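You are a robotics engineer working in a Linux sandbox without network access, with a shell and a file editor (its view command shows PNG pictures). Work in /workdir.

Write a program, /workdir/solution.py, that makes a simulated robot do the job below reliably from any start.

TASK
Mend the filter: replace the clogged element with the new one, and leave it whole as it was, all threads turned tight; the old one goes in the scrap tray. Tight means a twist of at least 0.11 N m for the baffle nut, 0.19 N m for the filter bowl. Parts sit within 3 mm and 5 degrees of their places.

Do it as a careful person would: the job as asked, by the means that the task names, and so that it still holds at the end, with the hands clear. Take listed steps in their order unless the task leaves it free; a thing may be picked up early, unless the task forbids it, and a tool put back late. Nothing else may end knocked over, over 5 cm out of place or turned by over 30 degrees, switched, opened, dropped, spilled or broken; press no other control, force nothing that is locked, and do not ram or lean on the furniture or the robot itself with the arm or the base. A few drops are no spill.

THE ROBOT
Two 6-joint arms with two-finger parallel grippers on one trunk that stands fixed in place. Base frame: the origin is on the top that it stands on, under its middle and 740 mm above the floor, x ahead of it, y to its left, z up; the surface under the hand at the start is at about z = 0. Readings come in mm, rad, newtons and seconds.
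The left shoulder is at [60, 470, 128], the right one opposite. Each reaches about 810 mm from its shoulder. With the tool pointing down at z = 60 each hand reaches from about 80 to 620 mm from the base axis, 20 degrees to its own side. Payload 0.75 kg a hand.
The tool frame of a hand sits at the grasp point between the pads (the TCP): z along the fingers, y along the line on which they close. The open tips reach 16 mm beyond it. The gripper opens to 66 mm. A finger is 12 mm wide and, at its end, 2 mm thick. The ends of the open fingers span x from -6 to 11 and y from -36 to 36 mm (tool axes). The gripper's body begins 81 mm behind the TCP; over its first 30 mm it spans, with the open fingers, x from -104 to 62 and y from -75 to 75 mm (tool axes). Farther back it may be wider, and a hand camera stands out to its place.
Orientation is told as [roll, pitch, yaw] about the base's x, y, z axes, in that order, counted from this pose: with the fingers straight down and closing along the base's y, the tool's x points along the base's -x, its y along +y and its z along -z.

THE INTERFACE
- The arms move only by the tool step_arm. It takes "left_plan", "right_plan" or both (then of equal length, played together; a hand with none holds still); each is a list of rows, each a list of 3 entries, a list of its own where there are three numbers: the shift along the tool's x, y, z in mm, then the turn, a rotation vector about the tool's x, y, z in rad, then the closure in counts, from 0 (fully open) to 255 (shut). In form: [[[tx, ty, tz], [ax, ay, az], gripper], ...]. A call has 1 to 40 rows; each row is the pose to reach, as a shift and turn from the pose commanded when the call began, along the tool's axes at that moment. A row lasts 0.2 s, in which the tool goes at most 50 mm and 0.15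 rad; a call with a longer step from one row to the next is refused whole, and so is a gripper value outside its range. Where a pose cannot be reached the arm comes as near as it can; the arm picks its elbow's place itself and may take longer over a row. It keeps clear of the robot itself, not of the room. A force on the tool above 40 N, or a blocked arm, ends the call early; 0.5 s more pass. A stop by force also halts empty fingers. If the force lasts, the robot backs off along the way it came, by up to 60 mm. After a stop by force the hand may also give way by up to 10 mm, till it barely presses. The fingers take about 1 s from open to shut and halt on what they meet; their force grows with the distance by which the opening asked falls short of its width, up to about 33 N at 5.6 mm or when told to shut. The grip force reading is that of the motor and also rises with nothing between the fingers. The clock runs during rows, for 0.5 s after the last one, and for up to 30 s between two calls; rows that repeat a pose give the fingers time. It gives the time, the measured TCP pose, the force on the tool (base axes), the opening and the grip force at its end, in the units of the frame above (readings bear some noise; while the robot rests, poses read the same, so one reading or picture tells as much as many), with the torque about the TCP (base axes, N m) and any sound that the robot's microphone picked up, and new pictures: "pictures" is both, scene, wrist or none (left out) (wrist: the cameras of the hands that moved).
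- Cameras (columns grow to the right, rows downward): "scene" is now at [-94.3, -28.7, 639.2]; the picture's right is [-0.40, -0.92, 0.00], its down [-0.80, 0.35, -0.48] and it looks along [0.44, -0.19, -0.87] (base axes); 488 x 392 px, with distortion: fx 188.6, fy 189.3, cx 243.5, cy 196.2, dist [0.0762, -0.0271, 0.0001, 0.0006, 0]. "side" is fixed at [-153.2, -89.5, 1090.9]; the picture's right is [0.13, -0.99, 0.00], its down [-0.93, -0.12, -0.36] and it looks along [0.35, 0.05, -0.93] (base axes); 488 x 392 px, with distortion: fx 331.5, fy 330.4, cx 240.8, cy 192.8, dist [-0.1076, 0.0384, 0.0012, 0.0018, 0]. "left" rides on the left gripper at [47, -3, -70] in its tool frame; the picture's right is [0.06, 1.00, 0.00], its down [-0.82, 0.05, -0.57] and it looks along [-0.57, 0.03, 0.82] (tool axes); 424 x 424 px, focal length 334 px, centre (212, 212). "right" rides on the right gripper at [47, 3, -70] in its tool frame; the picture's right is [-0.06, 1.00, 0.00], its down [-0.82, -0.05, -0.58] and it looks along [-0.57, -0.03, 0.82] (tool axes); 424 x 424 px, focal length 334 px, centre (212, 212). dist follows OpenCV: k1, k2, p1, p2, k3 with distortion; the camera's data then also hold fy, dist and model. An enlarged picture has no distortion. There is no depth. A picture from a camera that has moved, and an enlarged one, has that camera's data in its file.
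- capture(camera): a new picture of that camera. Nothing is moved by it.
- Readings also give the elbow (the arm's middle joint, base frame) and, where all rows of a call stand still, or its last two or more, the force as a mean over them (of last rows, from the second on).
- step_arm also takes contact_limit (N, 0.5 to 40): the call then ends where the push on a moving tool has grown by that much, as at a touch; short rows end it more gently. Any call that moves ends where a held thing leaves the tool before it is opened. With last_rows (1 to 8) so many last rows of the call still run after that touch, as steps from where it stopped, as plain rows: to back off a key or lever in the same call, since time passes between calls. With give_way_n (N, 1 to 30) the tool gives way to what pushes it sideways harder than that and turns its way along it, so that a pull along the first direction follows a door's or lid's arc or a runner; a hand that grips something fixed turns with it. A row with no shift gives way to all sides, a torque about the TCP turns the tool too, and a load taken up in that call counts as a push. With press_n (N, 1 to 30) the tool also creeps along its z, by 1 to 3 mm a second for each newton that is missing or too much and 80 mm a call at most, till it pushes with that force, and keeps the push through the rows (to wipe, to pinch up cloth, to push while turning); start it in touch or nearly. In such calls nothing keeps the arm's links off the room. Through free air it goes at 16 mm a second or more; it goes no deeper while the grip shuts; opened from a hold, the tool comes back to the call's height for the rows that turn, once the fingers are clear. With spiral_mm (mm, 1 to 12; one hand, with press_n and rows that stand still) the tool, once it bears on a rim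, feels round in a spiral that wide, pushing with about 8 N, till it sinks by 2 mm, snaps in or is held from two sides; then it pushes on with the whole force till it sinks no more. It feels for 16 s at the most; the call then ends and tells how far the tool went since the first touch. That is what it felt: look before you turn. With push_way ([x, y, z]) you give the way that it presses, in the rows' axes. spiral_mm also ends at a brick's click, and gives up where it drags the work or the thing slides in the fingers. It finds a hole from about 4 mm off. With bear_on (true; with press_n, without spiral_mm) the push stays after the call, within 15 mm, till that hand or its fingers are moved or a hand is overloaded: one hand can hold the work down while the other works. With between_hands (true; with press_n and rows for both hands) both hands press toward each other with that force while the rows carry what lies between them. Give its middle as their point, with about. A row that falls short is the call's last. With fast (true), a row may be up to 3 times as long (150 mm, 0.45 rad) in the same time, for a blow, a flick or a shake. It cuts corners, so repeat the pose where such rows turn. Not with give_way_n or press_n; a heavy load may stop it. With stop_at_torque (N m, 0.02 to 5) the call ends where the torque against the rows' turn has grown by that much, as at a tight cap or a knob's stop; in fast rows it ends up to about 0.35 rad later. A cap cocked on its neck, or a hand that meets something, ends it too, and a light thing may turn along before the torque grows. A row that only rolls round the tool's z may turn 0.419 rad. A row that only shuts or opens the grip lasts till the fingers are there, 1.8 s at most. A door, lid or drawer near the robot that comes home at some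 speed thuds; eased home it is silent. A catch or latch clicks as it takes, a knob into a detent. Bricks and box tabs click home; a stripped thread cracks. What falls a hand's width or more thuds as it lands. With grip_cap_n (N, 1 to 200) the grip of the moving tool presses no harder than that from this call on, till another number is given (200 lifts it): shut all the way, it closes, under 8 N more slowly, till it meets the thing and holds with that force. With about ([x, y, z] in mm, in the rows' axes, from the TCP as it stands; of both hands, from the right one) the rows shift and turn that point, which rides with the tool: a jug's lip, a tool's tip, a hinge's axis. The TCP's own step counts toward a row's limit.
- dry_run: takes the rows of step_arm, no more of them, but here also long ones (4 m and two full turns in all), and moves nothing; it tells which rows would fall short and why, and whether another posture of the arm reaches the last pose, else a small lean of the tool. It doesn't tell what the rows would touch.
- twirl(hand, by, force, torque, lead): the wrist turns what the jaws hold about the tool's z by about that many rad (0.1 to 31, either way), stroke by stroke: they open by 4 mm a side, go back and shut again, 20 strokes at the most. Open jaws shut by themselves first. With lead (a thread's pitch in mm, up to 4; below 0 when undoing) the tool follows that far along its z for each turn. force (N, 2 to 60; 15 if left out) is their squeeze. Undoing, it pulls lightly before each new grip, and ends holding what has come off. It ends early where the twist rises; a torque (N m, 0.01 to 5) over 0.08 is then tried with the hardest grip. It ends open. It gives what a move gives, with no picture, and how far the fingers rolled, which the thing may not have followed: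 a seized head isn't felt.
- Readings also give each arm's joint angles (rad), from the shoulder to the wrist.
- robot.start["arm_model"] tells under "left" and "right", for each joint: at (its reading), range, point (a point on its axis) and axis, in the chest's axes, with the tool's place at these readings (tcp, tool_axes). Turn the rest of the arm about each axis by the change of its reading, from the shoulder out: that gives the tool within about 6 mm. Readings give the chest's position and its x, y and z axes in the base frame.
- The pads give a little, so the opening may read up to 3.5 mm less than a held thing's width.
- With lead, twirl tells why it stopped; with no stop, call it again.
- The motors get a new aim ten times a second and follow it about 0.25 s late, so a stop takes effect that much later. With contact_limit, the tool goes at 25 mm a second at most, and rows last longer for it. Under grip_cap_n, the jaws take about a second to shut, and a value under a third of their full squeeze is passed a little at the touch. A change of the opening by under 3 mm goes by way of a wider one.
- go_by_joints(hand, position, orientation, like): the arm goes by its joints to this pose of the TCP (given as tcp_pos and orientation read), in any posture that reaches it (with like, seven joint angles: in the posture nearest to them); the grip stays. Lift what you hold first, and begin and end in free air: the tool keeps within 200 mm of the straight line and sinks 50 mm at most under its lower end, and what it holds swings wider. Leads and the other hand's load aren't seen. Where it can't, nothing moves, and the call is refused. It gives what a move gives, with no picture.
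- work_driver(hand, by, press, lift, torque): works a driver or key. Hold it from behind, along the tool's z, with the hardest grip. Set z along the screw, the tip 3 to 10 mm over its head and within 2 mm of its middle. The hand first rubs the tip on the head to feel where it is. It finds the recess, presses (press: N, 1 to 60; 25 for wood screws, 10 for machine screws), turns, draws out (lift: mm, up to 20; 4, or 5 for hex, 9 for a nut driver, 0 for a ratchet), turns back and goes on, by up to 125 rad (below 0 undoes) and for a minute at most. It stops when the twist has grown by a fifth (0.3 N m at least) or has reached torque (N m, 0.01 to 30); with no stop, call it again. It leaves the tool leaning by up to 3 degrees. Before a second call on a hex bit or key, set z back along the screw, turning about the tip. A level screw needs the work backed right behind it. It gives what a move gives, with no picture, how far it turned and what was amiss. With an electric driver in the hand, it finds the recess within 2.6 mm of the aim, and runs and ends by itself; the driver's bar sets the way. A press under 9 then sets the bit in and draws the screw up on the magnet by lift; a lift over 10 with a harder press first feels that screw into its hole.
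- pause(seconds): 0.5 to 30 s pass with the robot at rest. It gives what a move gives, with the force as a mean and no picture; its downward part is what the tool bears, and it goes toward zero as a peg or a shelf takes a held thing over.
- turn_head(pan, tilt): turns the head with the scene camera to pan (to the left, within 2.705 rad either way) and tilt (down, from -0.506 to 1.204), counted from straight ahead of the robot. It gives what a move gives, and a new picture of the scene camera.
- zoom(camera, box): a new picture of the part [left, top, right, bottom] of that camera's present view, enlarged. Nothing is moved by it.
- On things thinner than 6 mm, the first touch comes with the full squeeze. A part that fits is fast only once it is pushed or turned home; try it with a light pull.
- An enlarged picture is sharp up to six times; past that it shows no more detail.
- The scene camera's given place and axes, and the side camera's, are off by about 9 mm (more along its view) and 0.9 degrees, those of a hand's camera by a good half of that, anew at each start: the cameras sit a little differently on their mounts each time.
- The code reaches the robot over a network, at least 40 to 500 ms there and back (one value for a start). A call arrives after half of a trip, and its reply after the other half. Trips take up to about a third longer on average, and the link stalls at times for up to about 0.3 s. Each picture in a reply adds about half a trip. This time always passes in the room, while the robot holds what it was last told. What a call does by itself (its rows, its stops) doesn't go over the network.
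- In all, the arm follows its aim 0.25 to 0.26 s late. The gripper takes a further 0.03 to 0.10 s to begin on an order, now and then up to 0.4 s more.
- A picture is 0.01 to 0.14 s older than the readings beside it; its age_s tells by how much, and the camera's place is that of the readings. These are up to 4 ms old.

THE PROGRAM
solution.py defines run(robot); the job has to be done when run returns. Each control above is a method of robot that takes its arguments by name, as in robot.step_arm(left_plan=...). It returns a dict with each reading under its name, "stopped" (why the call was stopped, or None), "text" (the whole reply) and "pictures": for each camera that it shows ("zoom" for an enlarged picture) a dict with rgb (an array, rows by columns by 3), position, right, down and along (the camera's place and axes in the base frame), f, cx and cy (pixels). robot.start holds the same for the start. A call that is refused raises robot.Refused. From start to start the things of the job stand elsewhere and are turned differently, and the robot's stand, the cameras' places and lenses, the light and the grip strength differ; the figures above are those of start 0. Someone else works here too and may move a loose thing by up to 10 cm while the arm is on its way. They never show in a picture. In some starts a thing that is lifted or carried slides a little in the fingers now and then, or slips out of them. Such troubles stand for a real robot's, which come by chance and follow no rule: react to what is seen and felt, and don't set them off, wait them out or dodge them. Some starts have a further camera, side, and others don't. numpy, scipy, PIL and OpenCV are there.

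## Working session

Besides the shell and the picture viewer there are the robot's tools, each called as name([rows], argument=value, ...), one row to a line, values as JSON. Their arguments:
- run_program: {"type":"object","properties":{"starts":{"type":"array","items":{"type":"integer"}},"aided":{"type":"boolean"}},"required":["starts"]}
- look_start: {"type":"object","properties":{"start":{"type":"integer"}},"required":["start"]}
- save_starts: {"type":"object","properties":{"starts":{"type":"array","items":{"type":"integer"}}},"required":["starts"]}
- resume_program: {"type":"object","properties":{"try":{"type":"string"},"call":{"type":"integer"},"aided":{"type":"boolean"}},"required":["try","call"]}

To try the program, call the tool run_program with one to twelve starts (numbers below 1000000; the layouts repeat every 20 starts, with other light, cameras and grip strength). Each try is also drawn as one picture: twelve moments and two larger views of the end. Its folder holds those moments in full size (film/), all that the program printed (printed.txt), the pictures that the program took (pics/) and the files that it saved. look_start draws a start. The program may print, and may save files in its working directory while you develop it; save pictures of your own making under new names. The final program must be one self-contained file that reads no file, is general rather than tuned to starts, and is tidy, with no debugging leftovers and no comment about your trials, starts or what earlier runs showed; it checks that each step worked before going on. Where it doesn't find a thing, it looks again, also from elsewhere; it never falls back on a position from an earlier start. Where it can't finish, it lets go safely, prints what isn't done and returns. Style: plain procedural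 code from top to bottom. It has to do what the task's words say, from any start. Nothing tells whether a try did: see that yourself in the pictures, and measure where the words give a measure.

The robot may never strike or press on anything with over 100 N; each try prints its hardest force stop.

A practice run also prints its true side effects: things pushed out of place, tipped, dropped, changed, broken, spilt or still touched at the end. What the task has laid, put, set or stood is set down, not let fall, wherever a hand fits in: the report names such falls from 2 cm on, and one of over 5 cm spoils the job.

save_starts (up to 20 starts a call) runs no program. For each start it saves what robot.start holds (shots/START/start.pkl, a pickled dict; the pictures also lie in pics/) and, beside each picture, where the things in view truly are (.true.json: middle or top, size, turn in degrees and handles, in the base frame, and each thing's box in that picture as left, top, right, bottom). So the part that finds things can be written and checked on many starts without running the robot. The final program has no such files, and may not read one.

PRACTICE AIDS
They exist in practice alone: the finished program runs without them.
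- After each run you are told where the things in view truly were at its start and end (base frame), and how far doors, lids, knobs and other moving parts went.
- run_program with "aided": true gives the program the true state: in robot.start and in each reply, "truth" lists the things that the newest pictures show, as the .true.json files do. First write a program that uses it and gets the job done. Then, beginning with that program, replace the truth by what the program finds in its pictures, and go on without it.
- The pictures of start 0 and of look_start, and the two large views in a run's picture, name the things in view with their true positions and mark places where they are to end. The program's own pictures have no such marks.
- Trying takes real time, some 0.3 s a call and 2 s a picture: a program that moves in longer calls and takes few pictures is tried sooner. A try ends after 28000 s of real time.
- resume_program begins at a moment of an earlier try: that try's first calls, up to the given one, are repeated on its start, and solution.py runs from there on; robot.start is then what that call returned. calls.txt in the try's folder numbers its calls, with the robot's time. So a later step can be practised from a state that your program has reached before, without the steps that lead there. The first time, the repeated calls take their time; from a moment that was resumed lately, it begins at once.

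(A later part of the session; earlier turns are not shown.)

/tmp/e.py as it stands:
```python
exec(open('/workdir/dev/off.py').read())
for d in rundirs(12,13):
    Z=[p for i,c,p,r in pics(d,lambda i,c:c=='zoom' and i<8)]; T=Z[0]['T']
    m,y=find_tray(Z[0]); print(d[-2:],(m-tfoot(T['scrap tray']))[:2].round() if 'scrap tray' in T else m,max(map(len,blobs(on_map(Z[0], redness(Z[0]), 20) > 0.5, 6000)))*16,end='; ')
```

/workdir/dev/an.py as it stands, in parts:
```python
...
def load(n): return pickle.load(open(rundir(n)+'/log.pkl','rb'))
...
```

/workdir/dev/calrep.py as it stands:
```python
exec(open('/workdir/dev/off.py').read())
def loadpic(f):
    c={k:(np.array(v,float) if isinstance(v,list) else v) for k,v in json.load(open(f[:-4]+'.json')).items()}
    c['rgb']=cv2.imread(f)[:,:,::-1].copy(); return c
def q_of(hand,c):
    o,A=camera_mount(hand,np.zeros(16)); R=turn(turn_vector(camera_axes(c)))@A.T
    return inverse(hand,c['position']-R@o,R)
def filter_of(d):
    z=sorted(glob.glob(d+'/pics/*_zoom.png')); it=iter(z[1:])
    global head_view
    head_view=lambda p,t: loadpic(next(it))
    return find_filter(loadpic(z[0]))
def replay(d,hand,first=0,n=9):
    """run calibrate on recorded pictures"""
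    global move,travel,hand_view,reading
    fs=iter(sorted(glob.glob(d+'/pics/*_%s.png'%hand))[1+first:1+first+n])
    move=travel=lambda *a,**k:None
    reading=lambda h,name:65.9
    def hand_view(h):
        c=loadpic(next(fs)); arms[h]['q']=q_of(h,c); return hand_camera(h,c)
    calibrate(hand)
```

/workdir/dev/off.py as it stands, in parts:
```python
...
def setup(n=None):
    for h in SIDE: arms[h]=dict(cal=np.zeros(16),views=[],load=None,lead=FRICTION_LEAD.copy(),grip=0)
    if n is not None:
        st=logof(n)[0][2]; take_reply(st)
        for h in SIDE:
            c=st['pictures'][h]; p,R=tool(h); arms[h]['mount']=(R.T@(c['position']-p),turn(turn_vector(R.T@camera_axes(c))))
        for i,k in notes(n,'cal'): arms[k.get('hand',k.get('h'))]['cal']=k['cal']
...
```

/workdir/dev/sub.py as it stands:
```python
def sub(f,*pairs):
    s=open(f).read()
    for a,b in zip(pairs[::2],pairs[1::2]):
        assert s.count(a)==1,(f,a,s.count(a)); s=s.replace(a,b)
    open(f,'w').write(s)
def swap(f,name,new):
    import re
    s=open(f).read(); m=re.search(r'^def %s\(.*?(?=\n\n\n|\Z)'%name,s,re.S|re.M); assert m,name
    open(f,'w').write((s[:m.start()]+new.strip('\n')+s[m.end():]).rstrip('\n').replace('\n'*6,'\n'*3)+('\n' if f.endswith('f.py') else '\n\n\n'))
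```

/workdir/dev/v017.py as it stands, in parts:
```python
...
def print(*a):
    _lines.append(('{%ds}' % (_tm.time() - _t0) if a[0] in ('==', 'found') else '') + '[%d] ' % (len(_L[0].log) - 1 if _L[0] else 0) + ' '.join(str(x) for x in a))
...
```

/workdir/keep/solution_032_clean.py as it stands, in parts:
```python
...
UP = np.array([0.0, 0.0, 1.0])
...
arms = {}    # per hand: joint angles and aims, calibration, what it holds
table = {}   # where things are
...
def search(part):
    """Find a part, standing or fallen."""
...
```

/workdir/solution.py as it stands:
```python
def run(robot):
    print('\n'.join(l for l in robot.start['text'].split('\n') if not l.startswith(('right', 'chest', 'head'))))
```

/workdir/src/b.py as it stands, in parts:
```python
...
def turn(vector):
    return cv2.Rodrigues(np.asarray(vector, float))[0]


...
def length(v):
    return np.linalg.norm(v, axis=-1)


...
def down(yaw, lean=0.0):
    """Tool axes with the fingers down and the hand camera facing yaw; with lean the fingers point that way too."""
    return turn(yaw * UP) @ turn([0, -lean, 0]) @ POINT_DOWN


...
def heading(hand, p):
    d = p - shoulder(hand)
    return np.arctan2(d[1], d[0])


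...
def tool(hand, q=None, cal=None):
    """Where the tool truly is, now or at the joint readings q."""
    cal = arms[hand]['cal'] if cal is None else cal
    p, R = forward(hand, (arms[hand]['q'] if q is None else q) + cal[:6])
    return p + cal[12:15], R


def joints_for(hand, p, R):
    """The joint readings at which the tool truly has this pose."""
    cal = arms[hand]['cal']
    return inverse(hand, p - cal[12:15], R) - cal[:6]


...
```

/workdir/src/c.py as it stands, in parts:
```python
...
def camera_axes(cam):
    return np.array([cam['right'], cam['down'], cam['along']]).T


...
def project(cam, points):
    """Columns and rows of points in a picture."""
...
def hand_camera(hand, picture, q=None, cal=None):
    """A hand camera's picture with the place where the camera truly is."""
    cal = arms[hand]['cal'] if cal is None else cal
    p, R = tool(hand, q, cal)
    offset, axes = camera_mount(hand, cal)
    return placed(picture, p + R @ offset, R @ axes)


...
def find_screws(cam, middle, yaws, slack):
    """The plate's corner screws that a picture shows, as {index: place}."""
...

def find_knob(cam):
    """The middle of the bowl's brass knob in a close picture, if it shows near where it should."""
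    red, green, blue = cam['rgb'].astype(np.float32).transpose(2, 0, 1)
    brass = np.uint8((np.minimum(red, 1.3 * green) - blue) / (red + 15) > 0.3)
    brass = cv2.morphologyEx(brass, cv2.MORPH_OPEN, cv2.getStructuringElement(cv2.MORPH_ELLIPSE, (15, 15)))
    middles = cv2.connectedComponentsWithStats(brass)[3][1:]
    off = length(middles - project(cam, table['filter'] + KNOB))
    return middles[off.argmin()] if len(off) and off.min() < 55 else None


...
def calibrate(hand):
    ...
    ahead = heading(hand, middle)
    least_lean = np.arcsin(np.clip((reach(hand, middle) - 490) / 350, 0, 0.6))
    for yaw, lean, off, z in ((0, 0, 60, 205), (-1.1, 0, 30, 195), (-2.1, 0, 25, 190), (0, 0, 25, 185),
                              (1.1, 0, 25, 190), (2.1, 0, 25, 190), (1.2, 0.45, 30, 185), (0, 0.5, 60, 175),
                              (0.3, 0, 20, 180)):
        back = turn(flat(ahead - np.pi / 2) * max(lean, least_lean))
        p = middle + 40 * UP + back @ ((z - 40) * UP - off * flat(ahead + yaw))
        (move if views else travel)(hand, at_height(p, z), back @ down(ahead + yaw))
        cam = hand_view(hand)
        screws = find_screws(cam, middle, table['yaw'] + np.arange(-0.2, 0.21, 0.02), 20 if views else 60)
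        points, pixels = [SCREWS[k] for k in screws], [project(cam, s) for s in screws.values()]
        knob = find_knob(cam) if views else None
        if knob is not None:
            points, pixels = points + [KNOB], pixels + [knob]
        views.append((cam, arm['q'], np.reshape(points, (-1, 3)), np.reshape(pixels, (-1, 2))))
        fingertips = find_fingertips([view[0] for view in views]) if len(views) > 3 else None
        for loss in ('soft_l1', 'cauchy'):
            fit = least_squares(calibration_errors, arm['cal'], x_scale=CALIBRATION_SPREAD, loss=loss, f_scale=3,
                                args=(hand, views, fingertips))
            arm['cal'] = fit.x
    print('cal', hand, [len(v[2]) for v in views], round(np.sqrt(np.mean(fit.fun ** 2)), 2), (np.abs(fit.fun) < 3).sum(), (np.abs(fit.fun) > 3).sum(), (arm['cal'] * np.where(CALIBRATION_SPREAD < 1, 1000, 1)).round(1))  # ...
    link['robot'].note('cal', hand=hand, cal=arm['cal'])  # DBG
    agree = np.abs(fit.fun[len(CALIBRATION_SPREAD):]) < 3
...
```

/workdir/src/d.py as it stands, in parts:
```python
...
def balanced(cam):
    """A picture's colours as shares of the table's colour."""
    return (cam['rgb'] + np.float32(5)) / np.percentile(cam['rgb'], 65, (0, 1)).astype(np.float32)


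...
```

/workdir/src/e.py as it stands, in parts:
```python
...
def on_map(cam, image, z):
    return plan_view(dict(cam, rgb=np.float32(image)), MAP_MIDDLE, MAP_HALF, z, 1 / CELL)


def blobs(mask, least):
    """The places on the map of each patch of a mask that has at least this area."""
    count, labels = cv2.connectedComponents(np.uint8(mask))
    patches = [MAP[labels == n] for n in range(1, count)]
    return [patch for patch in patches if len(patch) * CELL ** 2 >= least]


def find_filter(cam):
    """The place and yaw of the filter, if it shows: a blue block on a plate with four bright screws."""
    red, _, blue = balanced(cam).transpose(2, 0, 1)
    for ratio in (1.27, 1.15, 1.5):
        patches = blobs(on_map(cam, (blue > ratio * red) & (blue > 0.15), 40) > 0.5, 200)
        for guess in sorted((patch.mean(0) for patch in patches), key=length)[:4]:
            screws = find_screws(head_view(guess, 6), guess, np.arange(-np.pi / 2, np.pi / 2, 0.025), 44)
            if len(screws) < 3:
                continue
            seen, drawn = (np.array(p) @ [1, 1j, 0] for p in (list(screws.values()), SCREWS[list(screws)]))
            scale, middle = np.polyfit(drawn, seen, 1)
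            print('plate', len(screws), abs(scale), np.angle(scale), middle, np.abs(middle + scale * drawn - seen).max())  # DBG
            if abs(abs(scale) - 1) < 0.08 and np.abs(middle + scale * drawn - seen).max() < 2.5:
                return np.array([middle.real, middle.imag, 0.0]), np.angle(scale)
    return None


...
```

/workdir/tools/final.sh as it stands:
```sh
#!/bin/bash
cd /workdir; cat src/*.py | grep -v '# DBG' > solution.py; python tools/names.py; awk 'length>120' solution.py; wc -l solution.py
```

```bash
cd /workdir && python - <<'EOF'
exec(open('dev/sub.py').read())
sub('src/c.py',
'''def find_knob(cam):''',
'''def blue_patches(cam, ratio, z):
    red, _, blue = balanced(cam).transpose(2, 0, 1)
    return blobs(on_map(cam, (blue > ratio * red) & (blue > 0.15), z) > 0.5, 200)


def find_block(cam):
    """Roughly where a hand camera that is not yet calibrated shows the filter's blue block."""
    near = [patch for patch in blue_patches(cam, 1.27, 0) if length(patch.mean(0) - table['filter']) < 80]
    return np.vstack(near or [table['filter']]).mean(0)


def find_knob(cam):''',
'''        cam = hand_view(hand)
        screws = find_screws(cam, middle, table['yaw'] + np.arange(-0.2, 0.21, 0.02), 20 if views else 60)
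''',
'''        cam, fitted = hand_view(hand), any(len(view[2]) > 1 for view in views)
        guess, slack = (middle, 20) if fitted else (find_block(cam), 36)
        screws = find_screws(cam, guess, table['yaw'] + np.arange(-0.2, 0.21, 0.02), slack)
''',
'''find_knob(cam) if views else None''','''find_knob(cam) if fitted else None''',
'''        views.append((cam, arm['q'],''',
'''        if fitted and not points:
            break
        views.append((cam, arm['q'],''')
sub('src/e.py',
'''    red, _, blue = balanced(cam).transpose(2, 0, 1)
    for ratio in (1.27, 1.15, 1.5):
        patches = blobs(on_map(cam, (blue > ratio * red) & (blue > 0.15), 40) > 0.5, 200)
        for guess in sorted((patch.mean(0) for patch in patches), key=length)[:4]:
''',
'''    for ratio in (1.27, 1.15, 1.5):
        for guess in sorted((patch.mean(0) for patch in blue_patches(cam, ratio, 40)), key=length)[:4]:
''')
EOF
sed -n '/^def calibrate/,$p' src/c.py | cut -c1-130
cat > /tmp/t3.py <<'EOF'
exec(open('/workdir/dev/calrep.py').read())
import multiprocessing as mp
cv2.setNumThreads(1)
U=pickle.load(open('/workdir/dev/calset.pkl','rb'))
def back(cam,px,z):
    d=camera_axes(cam)@np.r_[(px-[cam['cx'],cam['cy']])/cam['f'],1]; return cam['position']+d*(z-cam['position'][2])/d[2]
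def one(u):
    setup(); h=u['h']; table['filter'],table['yaw']=m,y=u['F'],u['yaw']
    c=loadpic(u['fs'][0]); q=q_of(h,c); cam=hand_camera(h,c,q,np.zeros(16)); true=hand_camera(h,c,q,u['cal'])
    seen=np.array([back(cam,project(true,p),9) for p in m+SCREWS@turn((y+u['cal'][15])*UP).T])
    g=find_block(cam); s=find_screws(cam,g,y+np.arange(-0.2,0.21,0.02),36)
    r=dict(n=u['d'][-12:]+h[0],anchor=length((g-seen.mean(0))[:2]),n1=len(s),worst=max([length(v-seen[k]) for k,v in s.items()],default=0))
    try:
        replay(u['d'],h); q=joints_for(h,m+100*UP,down(heading(h,m))); r['d']=length(tool(h,q)[0]-tool(h,q,u['cal'])[0])
    except Mishap: r['d']=np.nan
    return r
with mp.Pool(2) as p: R=p.map(one,U)
P=lambda v:np.nanpercentile(v,[0,5,50,95,99,100])
for k in ('anchor','worst','d'): print(k,P([r[k] for r in R]))
print(np.bincount([r['n1'] for r in R])); print([r for r in R if not r['d']<0.6 or r['worst']>3])
EOF
time OMP_NUM_THREADS=1 python /tmp/t3.py
```

```text
def calibrate(hand):
    """Look at the closed filter from nine sides, and fit the arm's joint offsets and its camera's mount."""
    arm, middle, views = arms[hand], table['filter'], []
    arm['cal'] = np.zeros(16)
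    ahead = heading(hand, middle)
    least_lean = np.arcsin(np.clip((reach(hand, middle) - 490) / 350, 0, 0.6))
    for yaw, lean, off, z in ((0, 0, 60, 205), (-1.1, 0, 30, 195), (-2.1, 0, 25, 190), (0, 0, 25, 185),
                              (1.1, 0, 25, 190), (2.1, 0, 25, 190), (1.2, 0.45, 30, 185), (0, 0.5, 60, 175),
                              (0.3, 0, 20, 180)):
        back = turn(flat(ahead - np.pi / 2) * max(lean, least_lean))
        p = middle + 40 * UP + back @ ((z - 40) * UP - off * flat(ahead + yaw))
        (move if views else travel)(hand, at_height(p, z), back @ down(ahead + yaw))
        cam, fitted = hand_view(hand), any(len(view[2]) > 1 for view in views)
        guess, slack = (middle, 20) if fitted else (find_block(cam), 36)
        screws = find_screws(cam, guess, table['yaw'] + np.arange(-0.2, 0.21, 0.02), slack)
        points, pixels = [SCREWS[k] for k in screws], [project(cam, s) for s in screws.values()]
        knob = find_knob(cam) if fitted else None
        if knob is not None:
            points, pixels = points + [KNOB], pixels + [knob]
        if fitted and not points:
            break
        views.append((cam, arm['q'], np.reshape(points, (-1, 3)), np.reshape(pixels, (-1, 2))))
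        fingertips = find_fingertips([view[0] for view in views]) if len(views) > 3 else None
        for loss in ('soft_l1', 'cauchy'):
            fit = least_squares(calibration_errors, arm['cal'], x_scale=CALIBRATION_SPREAD, loss=loss, f_scale=3,
                                args=(hand, views, fingertips))
            arm['cal'] = fit.x
    print('cal', hand, [len(v[2]) for v in views], round(np.sqrt(np.mean(fit.fun ** 2)), 2), (np.abs(fit.fun) < 3).sum(), (np.abs(
    link['robot'].note('cal', hand=hand, cal=arm['cal'])  # DBG
    agree = np.abs(fit.fun[len(CALIBRATION_SPREAD):]) < 3
    if agree.sum() < 36 or agree.mean() < 0.8:
        arm['cal'] = np.zeros(16)
        raise Mishap(f'the {hand} camera did not see the base plate well')


anchor [ 0.36  1.34  4.29  8.37 10.98 13.51]
worst [0.14 0.3  0.89 1.76 2.41 3.89]
d [0.06 0.27 0.71 1.41 1.79 2.48]
[  0   1  21 137  52]
[{'n': '033_start481r', 'anchor': np.float64(3.460401153228756), 'n1': 3, 'worst': np.float64(0.9416297261805208), 'd': np.float64(1.177446330606486)}, {'n': '028_start459l', 'anchor': np.float64(4.788304869764261), 'n1': 4, 'worst': np.float64(0.6892403787377385), 'd': np.float64(0.7550282785298583)}, {'n': '028_start459r', 'anchor': np.float64(3.5115585739946353), 'n1': 4, 'worst': np.float64(1.8979756852922887), 'd': np.float64(1.1707201435264707)}, {'n': '028_start457l', 'anchor': np.float64(7.280331896987009), 'n1': 4, 'worst': np.float64(1.7597750207661493), 'd': np.float64(0.7328268797296658)}, {'n': '028_start457r', 'anchor': np.float64(4.796772352464331), 'n1': 3, 'worst': np.float64(1.1384509081068848), 'd': np.float64(1.0618635107537155)}, {'n': '028_start454r', 'anchor': np.float64(3.6647273194514707), 'n1': 3, 'worst': np.float64(1.2228987942788363), 'd': np.float64(1.1143335906993699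)}, {'n': '028_start453r', 'anchor': np.float64(4.877654597989179), 'n1': 4, 'worst': np.float64(0.6847879501269726), 'd': np.float64(1.1425244517037136)}, {'n': '028_start451r', 'anchor': np.float64(6.408675284833302), 'n1': 4, 'worst': np.float64(1.780951182715501), 'd': np.float64(1.0856202250627942)}, {'n': '028_start450l', 'anchor': np.float64(4.173831503650445), 'n1': 3, 'worst': np.float64(0.2962225140163342), 'd': np.float64(0.628708165763638)}, {'n': '028_start450r', 'anchor': np.float64(1.3522585776892613), 'n1': 3, 'worst': np.float64(1.3258702470835302), 'd': np.float64(0.8428241624219434)}, {'n': '028_start448r', 'anchor': np.float64(2.5044342537283146), 'n1': 1, 'worst': np.float64(1.0688343964542366), 'd': np.float64(1.219121354470416)}, {'n': '028_start447l', 'anchor': np.float64(3.6333112582099663), 'n1': 3, 'worst': np.float64(0.5238415536538323), 'd': np.float64(0.6383161884144382)}, {'n': '028_start447r', 'anchor': np.float64(5.098583323504866), 'n1': 3, 'worst': np.float64(1.124507213192847), 'd': np.float64(0.9659346325880883)}, {'n': '028_start445r', 'anchor': np.float64(3.2553152167096835), 'n1': 3, 'worst': np.float64(0.8578390495092382), 'd': np.float64(0.8180506893625298)}, {'n': '028_start444r', 'anchor': np.float64(6.135336831210361), 'n1': 4, 'worst': np.float64(0.6630499925970124), 'd': np.float64(0.63724013092452)}, {'n': '028_start443r', 'anchor': np.float64(2.316201028364121), 'n1': 3, 'worst': np.float64(1.0210571188175503), 'd': np.float64(0.8357854711742724)}, {'n': '028_start441r', 'anchor': np.float64(7.539480058718998), 'n1': 2, 'worst': np.float64(1.5645095922064784), 'd': np.float64(0.9486687597515069)}, {'n': '027_start419r', 'anchor': np.float64(5.308383906218402), 'n1': 3, 'worst': np.float64(1.3680465275995033), 'd': np.float64(1.244909788415031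)}, {'n': '027_start358l', 'anchor': np.float64(3.548479406150168), 'n1': 3, 'worst': np.float64(1.0543393880675689), 'd': np.float64(0.7060634001800656)}, {'n': '027_start358r', 'anchor': np.float64(7.804456844547098), 'n1': 3, 'worst': np.float64(1.4035045213086665), 'd': np.float64(1.2415206900154665)}, {'n': '027_start353l', 'anchor': np.float64(8.4253712355253), 'n1': 3, 'worst': np.float64(0.557438382770903), 'd': np.float64(0.6035054468485641)}, {'n': '027_start353r', 'anchor': np.float64(5.781415311910553), 'n1': 4, 'worst': np.float64(0.9521899560115498), 'd': np.float64(0.8195634868017392)}, {'n': '027_start349r', 'anchor': np.float64(5.361163481394335), 'n1': 3, 'worst': np.float64(1.7381598641592384), 'd': np.float64(1.4842500496557196)}, {'n': '027_start347r', 'anchor': np.float64(3.1359035374025757), 'n1': 3, 'worst': np.float64(0.6935391104159132), 'd': np.float64(0.7954998836383678)}, {'n': '027_start345l', 'anchor': np.float64(3.864072679857221), 'n1': 3, 'worst': np.float64(0.8800738243038447), 'd': np.float64(0.6869135898880677)}, {'n': '027_start345r', 'anchor': np.float64(6.789552550982952), 'n1': 2, 'worst': np.float64(1.5918162448392754), 'd': np.float64(1.4289647052820345)}, {'n': '027_start326r', 'anchor': np.float64(2.453208887595537), 'n1': 3, 'worst': np.float64(0.9675039778613562), 'd': np.float64(0.910671111937202)}, {'n': '027_start314r', 'anchor': np.float64(11.142630059513538), 'n1': 3, 'worst': np.float64(1.4640226733837778), 'd': np.float64(0.8392189022159169)}, {'n': '026_start429r', 'anchor': np.float64(1.1755263290428193), 'n1': 3, 'worst': np.float64(0.5286460510975043), 'd': np.float64(0.7159529285236088)}, {'n': '026_start426l', 'anchor': np.float64(4.717516902510225), 'n1': 3, 'worst': np.float64(0.2712708241921441), 'd': np.float64(0.9005001696985117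)}, {'n': '026_start426r', 'anchor': np.float64(1.4882494985363424), 'n1': 4, 'worst': np.float64(1.6049781489324797), 'd': np.float64(1.2332382174455416)}, {'n': '026_start422l', 'anchor': np.float64(3.0976244226213203), 'n1': 3, 'worst': np.float64(0.6581307224159999), 'd': np.float64(0.8651690726846987)}, {'n': '026_start422r', 'anchor': np.float64(2.553272770531838), 'n1': 3, 'worst': np.float64(1.0009515559046005), 'd': np.float64(1.0464056325361688)}, {'n': '026_start420r', 'anchor': np.float64(4.290088529115174), 'n1': 3, 'worst': np.float64(1.360687065519075), 'd': np.float64(1.2723246881498074)}, {'n': '026_start418r', 'anchor': np.float64(3.57363759492055), 'n1': 2, 'worst': np.float64(1.3816199315606188), 'd': np.float64(1.1117287847384363)}, {'n': '026_start417l', 'anchor': np.float64(4.276679003427614), 'n1': 3, 'worst': np.float64(0.655487207606226), 'd': np.float64(0.6490932272160175)}, {'n': '026_start417r', 'anchor': np.float64(2.7880576300237454), 'n1': 3, 'worst': np.float64(0.8366373431466866), 'd': np.float64(1.0464101635922904)}, {'n': '026_start416r', 'anchor': np.float64(6.208582932877963), 'n1': 2, 'worst': np.float64(0.9719080997097997), 'd': np.float64(0.8136986156059318)}, {'n': '026_start414r', 'anchor': np.float64(0.813380753380044), 'n1': 4, 'worst': np.float64(1.4502558605634206), 'd': np.float64(0.8687938432605342)}, {'n': '026_start413l', 'anchor': np.float64(3.3996163222418176), 'n1': 3, 'worst': np.float64(1.1160884659103485), 'd': np.float64(0.7065851227872382)}, {'n': '026_start413r', 'anchor': np.float64(5.3303247412479875), 'n1': 3, 'worst': np.float64(1.069169430317796), 'd': np.float64(0.7537410862075938)}, {'n': '026_start412r', 'anchor': np.float64(1.9729184628756253), 'n1': 3, 'worst': np.float64(0.5592330758313322), 'd': np.float64(0.8767482413005236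)}, {'n': '025_start411r', 'anchor': np.float64(4.063925425938713), 'n1': 4, 'worst': np.float64(0.6710880747723788), 'd': np.float64(0.8665977917831068)}, {'n': '025_start410l', 'anchor': np.float64(9.555126812818395), 'n1': 3, 'worst': np.float64(0.46270671215872716), 'd': np.float64(0.7317702802318026)}, {'n': '025_start410r', 'anchor': np.float64(4.863502147758967), 'n1': 4, 'worst': np.float64(0.978196313317791), 'd': np.float64(0.9667312854139675)}, {'n': '025_start409r', 'anchor': np.float64(2.5325807312723367), 'n1': 3, 'worst': np.float64(0.8526586269011084), 'd': np.float64(0.8533404088302321)}, {'n': '025_start408r', 'anchor': np.float64(2.3666595957528034), 'n1': 2, 'worst': np.float64(0.6756570413629571), 'd': np.float64(1.3251005077038989)}, {'n': '025_start406r', 'anchor': np.float64(4.231671589664293), 'n1': 4, 'worst': np.float64(1.2011671814398603), 'd': np.float64(0.7050357510909628)}, {'n': '025_start405r', 'anchor': np.float64(4.901445242803011), 'n1': 3, 'worst': np.float64(0.8842150186120938), 'd': np.float64(1.1015684741340854)}, {'n': '025_start404r', 'anchor': np.float64(6.434510014520164), 'n1': 4, 'worst': np.float64(1.0813006545392807), 'd': np.float64(0.8363473858822053)}, {'n': '025_start403l', 'anchor': np.float64(6.351926926283392), 'n1': 3, 'worst': np.float64(0.6360293019069534), 'd': np.float64(0.6540019538889785)}, {'n': '025_start403r', 'anchor': np.float64(1.3015943718414513), 'n1': 3, 'worst': np.float64(0.5895621400022597), 'd': np.float64(0.8050611830990264)}, {'n': '025_start402r', 'anchor': np.float64(2.5529439832473146), 'n1': 3, 'worst': np.float64(0.9222281194663972), 'd': np.float64(1.480570835990084)}, {'n': '025_start401l', 'anchor': np.float64(4.84402758553486), 'n1': 3, 'worst': np.float64(1.0086603683629858), 'd': np.float64(0.624058548630644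)}, {'n': '025_start401r', 'anchor': np.float64(1.1634752012582368), 'n1': 3, 'worst': np.float64(1.419734390287346), 'd': np.float64(1.1804986618429838)}, {'n': '025_start400l', 'anchor': np.float64(8.43729259738288), 'n1': 3, 'worst': np.float64(0.9008595742807775), 'd': np.float64(0.6485933730886185)}, {'n': '025_start400r', 'anchor': np.float64(5.631682060653763), 'n1': 3, 'worst': np.float64(1.171706167034891), 'd': np.float64(0.6874137748598225)}, {'n': '024_start337r', 'anchor': np.float64(2.2266343264479667), 'n1': 3, 'worst': np.float64(1.134195742381182), 'd': np.float64(0.7147991929933423)}, {'n': '024_start336r', 'anchor': np.float64(4.963636505364221), 'n1': 3, 'worst': np.float64(1.086691771790831), 'd': np.float64(0.7233069197652967)}, {'n': '024_start333l', 'anchor': np.float64(1.405241097444534), 'n1': 3, 'worst': np.float64(1.7646855345069756), 'd': np.float64(0.9061481109381219)}, {'n': '024_start333r', 'anchor': np.float64(5.4746657002189085), 'n1': 4, 'worst': np.float64(1.4026745979135011), 'd': np.float64(0.8894596281761267)}, {'n': '024_start330l', 'anchor': np.float64(4.617399951226927), 'n1': 3, 'worst': np.float64(0.7851512031802826), 'd': np.float64(0.7186702111915815)}, {'n': '024_start330r', 'anchor': np.float64(3.0138849246244233), 'n1': 3, 'worst': np.float64(1.6267771885506266), 'd': np.float64(1.250247354874123)}, {'n': '024_start323r', 'anchor': np.float64(2.4314813739390164), 'n1': 3, 'worst': np.float64(0.6155133293908739), 'd': np.float64(0.6918018649542569)}, {'n': '024_start321r', 'anchor': np.float64(4.569756841094719), 'n1': 3, 'worst': np.float64(1.6748523219561944), 'd': np.float64(1.3320446880563195)}, {'n': '024_start319l', 'anchor': np.float64(3.403501405847657), 'n1': 3, 'worst': np.float64(0.499127693200905), 'd': np.float64(0.6914148891283429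)}, {'n': '024_start319r', 'anchor': np.float64(5.128715440167595), 'n1': 4, 'worst': np.float64(1.5828548673045602), 'd': np.float64(1.184637810640452)}, {'n': '024_start304r', 'anchor': np.float64(7.88365389342075), 'n1': 4, 'worst': np.float64(1.3329116433263004), 'd': np.float64(0.7251291806212719)}, {'n': '024_start300r', 'anchor': np.float64(1.7237356161349697), 'n1': 3, 'worst': np.float64(1.4742283607084907), 'd': np.float64(0.7375524578413525)}, {'n': '022_start318r', 'anchor': np.float64(4.2244933609846225), 'n1': 3, 'worst': np.float64(0.8285064661105783), 'd': np.float64(1.1317967551881245)}, {'n': '022_start308r', 'anchor': np.float64(1.9951333962292424), 'n1': 2, 'worst': np.float64(1.4537328364025306), 'd': np.float64(1.1025059463640199)}, {'n': '022_start307r', 'anchor': np.float64(3.926876149114345), 'n1': 4, 'worst': np.float64(1.6205669985500188), 'd': np.float64(1.0306968311866749)}, {'n': '022_start305l', 'anchor': np.float64(8.426426019490853), 'n1': 4, 'worst': np.float64(0.8062574638685283), 'd': np.float64(0.6163334713602565)}, {'n': '022_start305r', 'anchor': np.float64(3.956547048477849), 'n1': 4, 'worst': np.float64(0.8420318602106458), 'd': np.float64(0.8782137005935541)}, {'n': '022_start215r', 'anchor': np.float64(1.0753585153474905), 'n1': 3, 'worst': np.float64(3.137931654096911), 'd': np.float64(1.2142878211870627)}, {'n': '022_start213l', 'anchor': np.float64(4.4280433366106235), 'n1': 3, 'worst': np.float64(0.8972765259010343), 'd': np.float64(0.7264057775657279)}, {'n': '022_start213r', 'anchor': np.float64(4.588820075122142), 'n1': 4, 'worst': np.float64(1.8258073041242815), 'd': np.float64(1.137720788184904)}, {'n': '022_start212r', 'anchor': np.float64(2.751787748252124), 'n1': 3, 'worst': np.float64(1.799765494804393), 'd': np.float64(1.7918662144543673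)}, {'n': '021_start237r', 'anchor': np.float64(4.323818981829564), 'n1': 3, 'worst': np.float64(1.590615431205953), 'd': np.float64(1.0064257908836578)}, {'n': '021_start233l', 'anchor': np.float64(5.488381444969042), 'n1': 3, 'worst': np.float64(0.5716149854789692), 'd': np.float64(0.605432876504322)}, {'n': '021_start233r', 'anchor': np.float64(2.2415659257464498), 'n1': 3, 'worst': np.float64(1.2061299217320733), 'd': np.float64(1.104891193745935)}, {'n': '021_start229l', 'anchor': np.float64(2.7760414922898327), 'n1': 3, 'worst': np.float64(0.8891936264719938), 'd': np.float64(0.7301247534780159)}, {'n': '021_start229r', 'anchor': np.float64(0.37091784541512907), 'n1': 3, 'worst': np.float64(1.4350320688145481), 'd': np.float64(1.114883282097331)}, {'n': '021_start223r', 'anchor': np.float64(2.7310983744283277), 'n1': 3, 'worst': np.float64(0.920551603515782), 'd': np.float64(0.8314093987505463)}, {'n': '021_start219r', 'anchor': np.float64(3.6692691444322834), 'n1': 4, 'worst': np.float64(1.2172232424080967), 'd': np.float64(1.0496361406392154)}, {'n': '021_start218l', 'anchor': np.float64(1.967874094944087), 'n1': 4, 'worst': np.float64(3.8907028026902717), 'd': np.float64(0.5403425896852633)}, {'n': '021_start218r', 'anchor': np.float64(5.866943686763679), 'n1': 3, 'worst': np.float64(0.9789463869532803), 'd': np.float64(0.7859365135393571)}, {'n': '021_start217l', 'anchor': np.float64(3.790945315540173), 'n1': 3, 'worst': np.float64(0.5113333047924348), 'd': np.float64(0.6417267750853066)}, {'n': '021_start217r', 'anchor': np.float64(1.856219550085656), 'n1': 3, 'worst': np.float64(0.7420304061266609), 'd': np.float64(0.788527307204017)}, {'n': '021_start216r', 'anchor': np.float64(7.138565083308397), 'n1': 2, 'worst': np.float64(1.4498270903556443), 'd': np.float64(0.8846905272601193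)}, {'n': '021_start214r', 'anchor': np.float64(3.7850659678541674), 'n1': 4, 'worst': np.float64(0.7139594474439004), 'd': np.float64(0.6857350402491492)}, {'n': '020_start211r', 'anchor': np.float64(9.081569064260032), 'n1': 4, 'worst': np.float64(0.8887576743946383), 'd': np.float64(0.6409926041027795)}, {'n': '020_start210r', 'anchor': np.float64(2.128255222978628), 'n1': 4, 'worst': np.float64(1.852624839756514), 'd': np.float64(1.7785311742512637)}, {'n': '020_start209r', 'anchor': np.float64(2.38742863526084), 'n1': 3, 'worst': np.float64(1.5109771773592955), 'd': np.float64(2.484172227364967)}, {'n': '020_start208r', 'anchor': np.float64(2.56812150637944), 'n1': 2, 'worst': np.float64(1.605777299327445), 'd': np.float64(1.2300921000364875)}, {'n': '020_start207r', 'anchor': np.float64(1.8228260704970016), 'n1': 4, 'worst': np.float64(0.6286075569050157), 'd': np.float64(0.8085903293079821)}, {'n': '020_start206r', 'anchor': np.float64(6.164764973566083), 'n1': 4, 'worst': np.float64(1.6944288663067901), 'd': np.float64(0.8102084576232418)}, {'n': '020_start205r', 'anchor': np.float64(3.952693833697164), 'n1': 3, 'worst': np.float64(1.2540931513847873), 'd': np.float64(1.291646692607935)}, {'n': '020_start204r', 'anchor': np.float64(3.582647653749056), 'n1': 4, 'worst': np.float64(1.2871014524530324), 'd': np.float64(0.6196853889181466)}, {'n': '020_start203r', 'anchor': np.float64(2.33478500731578), 'n1': 3, 'worst': np.float64(0.18778529232145033), 'd': np.float64(0.8236827971835647)}, {'n': '020_start202l', 'anchor': np.float64(3.4200317167491496), 'n1': 3, 'worst': np.float64(0.6819642697817933), 'd': np.float64(0.7337493473456345)}, {'n': '020_start202r', 'anchor': np.float64(1.803777575450332), 'n1': 3, 'worst': np.float64(0.9804366153066815), 'd': np.float64(0.8038425022433707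)}, {'n': '020_start201r', 'anchor': np.float64(2.6563113861200045), 'n1': 3, 'worst': np.float64(0.9012886077996584), 'd': np.float64(0.6847180193862664)}, {'n': '020_start200r', 'anchor': np.float64(8.305831763229529), 'n1': 3, 'worst': np.float64(1.2059227880823367), 'd': np.float64(1.192958863910274)}, {'n': '019_start108r', 'anchor': np.float64(3.640056720754934), 'n1': 3, 'worst': np.float64(1.1317612350669257), 'd': np.float64(0.8295954520090941)}, {'n': '019_start107l', 'anchor': np.float64(2.6641276459048613), 'n1': 3, 'worst': np.float64(0.31713108524489464), 'd': np.float64(0.6775292842361598)}, {'n': '019_start107r', 'anchor': np.float64(3.115146095227793), 'n1': 3, 'worst': np.float64(0.8797027385422675), 'd': np.float64(1.3819336222032648)}, {'n': '019_start105r', 'anchor': np.float64(3.359816216713605), 'n1': 3, 'worst': np.float64(0.8782214539690099), 'd': np.float64(1.0045636665559472)}, {'n': '019_start104l', 'anchor': np.float64(6.347378255756862), 'n1': 3, 'worst': np.float64(0.7460699101742198), 'd': np.float64(0.6845609615821947)}, {'n': '019_start104r', 'anchor': np.float64(7.09456480972915), 'n1': 4, 'worst': np.float64(1.2534065140216655), 'd': np.float64(1.1016831689417574)}, {'n': '/019_start15l', 'anchor': np.float64(3.178631764170988), 'n1': 3, 'worst': np.float64(0.8255897949577604), 'd': np.float64(1.0031410289455274)}, {'n': 's/019_start1r', 'anchor': np.float64(2.0645732326611452), 'n1': 3, 'worst': np.float64(1.0158025612337918), 'd': np.float64(0.8604820088393527)}, {'n': 's/019_start0r', 'anchor': np.float64(6.168090425796754), 'n1': 4, 'worst': np.float64(0.928314864217779), 'd': np.float64(1.3917758107155287)}, {'n': '/018_start19r', 'anchor': np.float64(4.531862581126202), 'n1': 4, 'worst': np.float64(1.3601294964514825), 'd': np.float64(1.1649430568768369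)}, {'n': 's/018_start2l', 'anchor': np.float64(3.117888297833181), 'n1': 3, 'worst': np.float64(2.431089570575513), 'd': np.float64(1.7857978627119695)}, {'n': 's/018_start2r', 'anchor': np.float64(3.617565057894114), 'n1': 3, 'worst': np.float64(1.2590014804352037), 'd': np.float64(0.8554959859341417)}, {'n': '/017_start17r', 'anchor': np.float64(3.2946537401845797), 'n1': 3, 'worst': np.float64(0.6258049395564992), 'd': np.float64(0.6401314153583855)}, {'n': '/017_start16r', 'anchor': np.float64(8.81837342871104), 'n1': 2, 'worst': np.float64(1.0518697310319074), 'd': np.float64(1.066290716755682)}, {'n': '/017_start14l', 'anchor': np.float64(9.437936631588839), 'n1': 3, 'worst': np.float64(0.978434096124961), 'd': np.float64(0.7241469235761908)}, {'n': '/017_start14r', 'anchor': np.float64(4.069342522338788), 'n1': 4, 'worst': np.float64(1.1836026105670718), 'd': np.float64(1.2074867540394334)}, {'n': '/017_start12l', 'anchor': np.float64(4.415692827276472), 'n1': 3, 'worst': np.float64(0.3996379852560111), 'd': np.float64(0.6194098558557052)}, {'n': '/017_start12r', 'anchor': np.float64(5.4366397113294855), 'n1': 3, 'worst': np.float64(1.3062772858968206), 'd': np.float64(1.6576315214092885)}, {'n': 's/017_start3l', 'anchor': np.float64(6.113617574000231), 'n1': 4, 'worst': np.float64(0.7251191391938544), 'd': np.float64(1.7547523137734222)}, {'n': 's/017_start3r', 'anchor': np.float64(4.764344562102978), 'n1': 2, 'worst': np.float64(1.4574497755115396), 'd': np.float64(1.4308182610507467)}, {'n': '/016_start13r', 'anchor': np.float64(7.941670270073016), 'n1': 4, 'worst': np.float64(2.1371428182308683), 'd': np.float64(1.0917816057544465)}, {'n': '/016_start11l', 'anchor': np.float64(7.434694349090016), 'n1': 4, 'worst': np.float64(1.0576951568859227), 'd': np.float64(0.6178366653112863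)}, {'n': '/016_start11r', 'anchor': np.float64(6.030208323988452), 'n1': 4, 'worst': np.float64(1.150446734189278), 'd': np.float64(0.7025402254101074)}, {'n': '/016_start10r', 'anchor': np.float64(6.815339755237708), 'n1': 4, 'worst': np.float64(2.254319488121558), 'd': np.float64(1.6307371015726446)}, {'n': 's/016_start9r', 'anchor': np.float64(5.567781916783453), 'n1': 4, 'worst': np.float64(1.3519619118457116), 'd': np.float64(0.9369340326196057)}, {'n': 's/016_start7l', 'anchor': np.float64(1.1308568106010906), 'n1': 3, 'worst': np.float64(0.23712395999800842), 'd': np.float64(0.7887895049810272)}, {'n': 's/016_start7r', 'anchor': np.float64(4.529193999094079), 'n1': 3, 'worst': np.float64(0.9858922336788192), 'd': np.float64(0.7997078218887802)}, {'n': 's/016_start6l', 'anchor': np.float64(6.10492483071725), 'n1': 3, 'worst': np.float64(0.9102172313357427), 'd': np.float64(0.6006552934878047)}, {'n': 's/016_start6r', 'anchor': np.float64(5.435965855334328), 'n1': 3, 'worst': np.float64(1.5032173470894412), 'd': np.float64(0.8604264848094634)}, {'n': '032_start481l', 'anchor': np.float64(6.156482939500109), 'n1': 2, 'worst': np.float64(0.20566988855718504), 'd': np.float64(1.3680940013713092)}]
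real	3m16.084s
user	6m5.354s
sys	0m11.213s
```

```bash
cd /workdir && python - <<'EOF'
exec(open('dev/sub.py').read())
sub('src/c.py','''        if fitted and not points:
            break
''','''        if fitted and not points and len(views) < 3:   # the first fit leads away from the filter
            break
''')
EOF
cat > /tmp/t4.py <<'EOF'
exec(open('/workdir/dev/calrep.py').read())
import re
U=pickle.load(open('/workdir/dev/calset.pkl','rb'))
new=calibrate; s=open('/workdir/keep/solution_032_clean.py').read()
exec(re.search(r'^def calibrate\(.*?(?=\n\n\n)',s,re.S|re.M).group(0)); old=calibrate
D=[]
for u in U[:-1:14]+[u for u in U if '448' in u['d']]:
    setup(); h=u['h']; table['filter'],table['yaw']=m,y=u['F'],u['yaw']; C=[]
    for calibrate in (old,new): replay(u['d'],h); C.append(arms[h]['cal'])
    q=joints_for(h,m+100*UP,down(heading(h,m))); D.append(length(tool(h,q,C[0])[0]-tool(h,q,C[1])[0]))
print(np.array(D))
EOF
python /tmp/t4.py; tools/final.sh; cp solution.py keep/solution_035_clean.py; cp -r src keep/src035; md5sum solution.py; grep -c "DBG\|truth" solution.py
```

```text
[0.   0.   0.   0.   0.   0.   0.01 0.01 0.   0.   0.   0.   0.   0.   0.01 0.   0.14]
unused: []
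1344 solution.py
15273c178a2ff3a701236c5d4ceb7b26  solution.py
0
```

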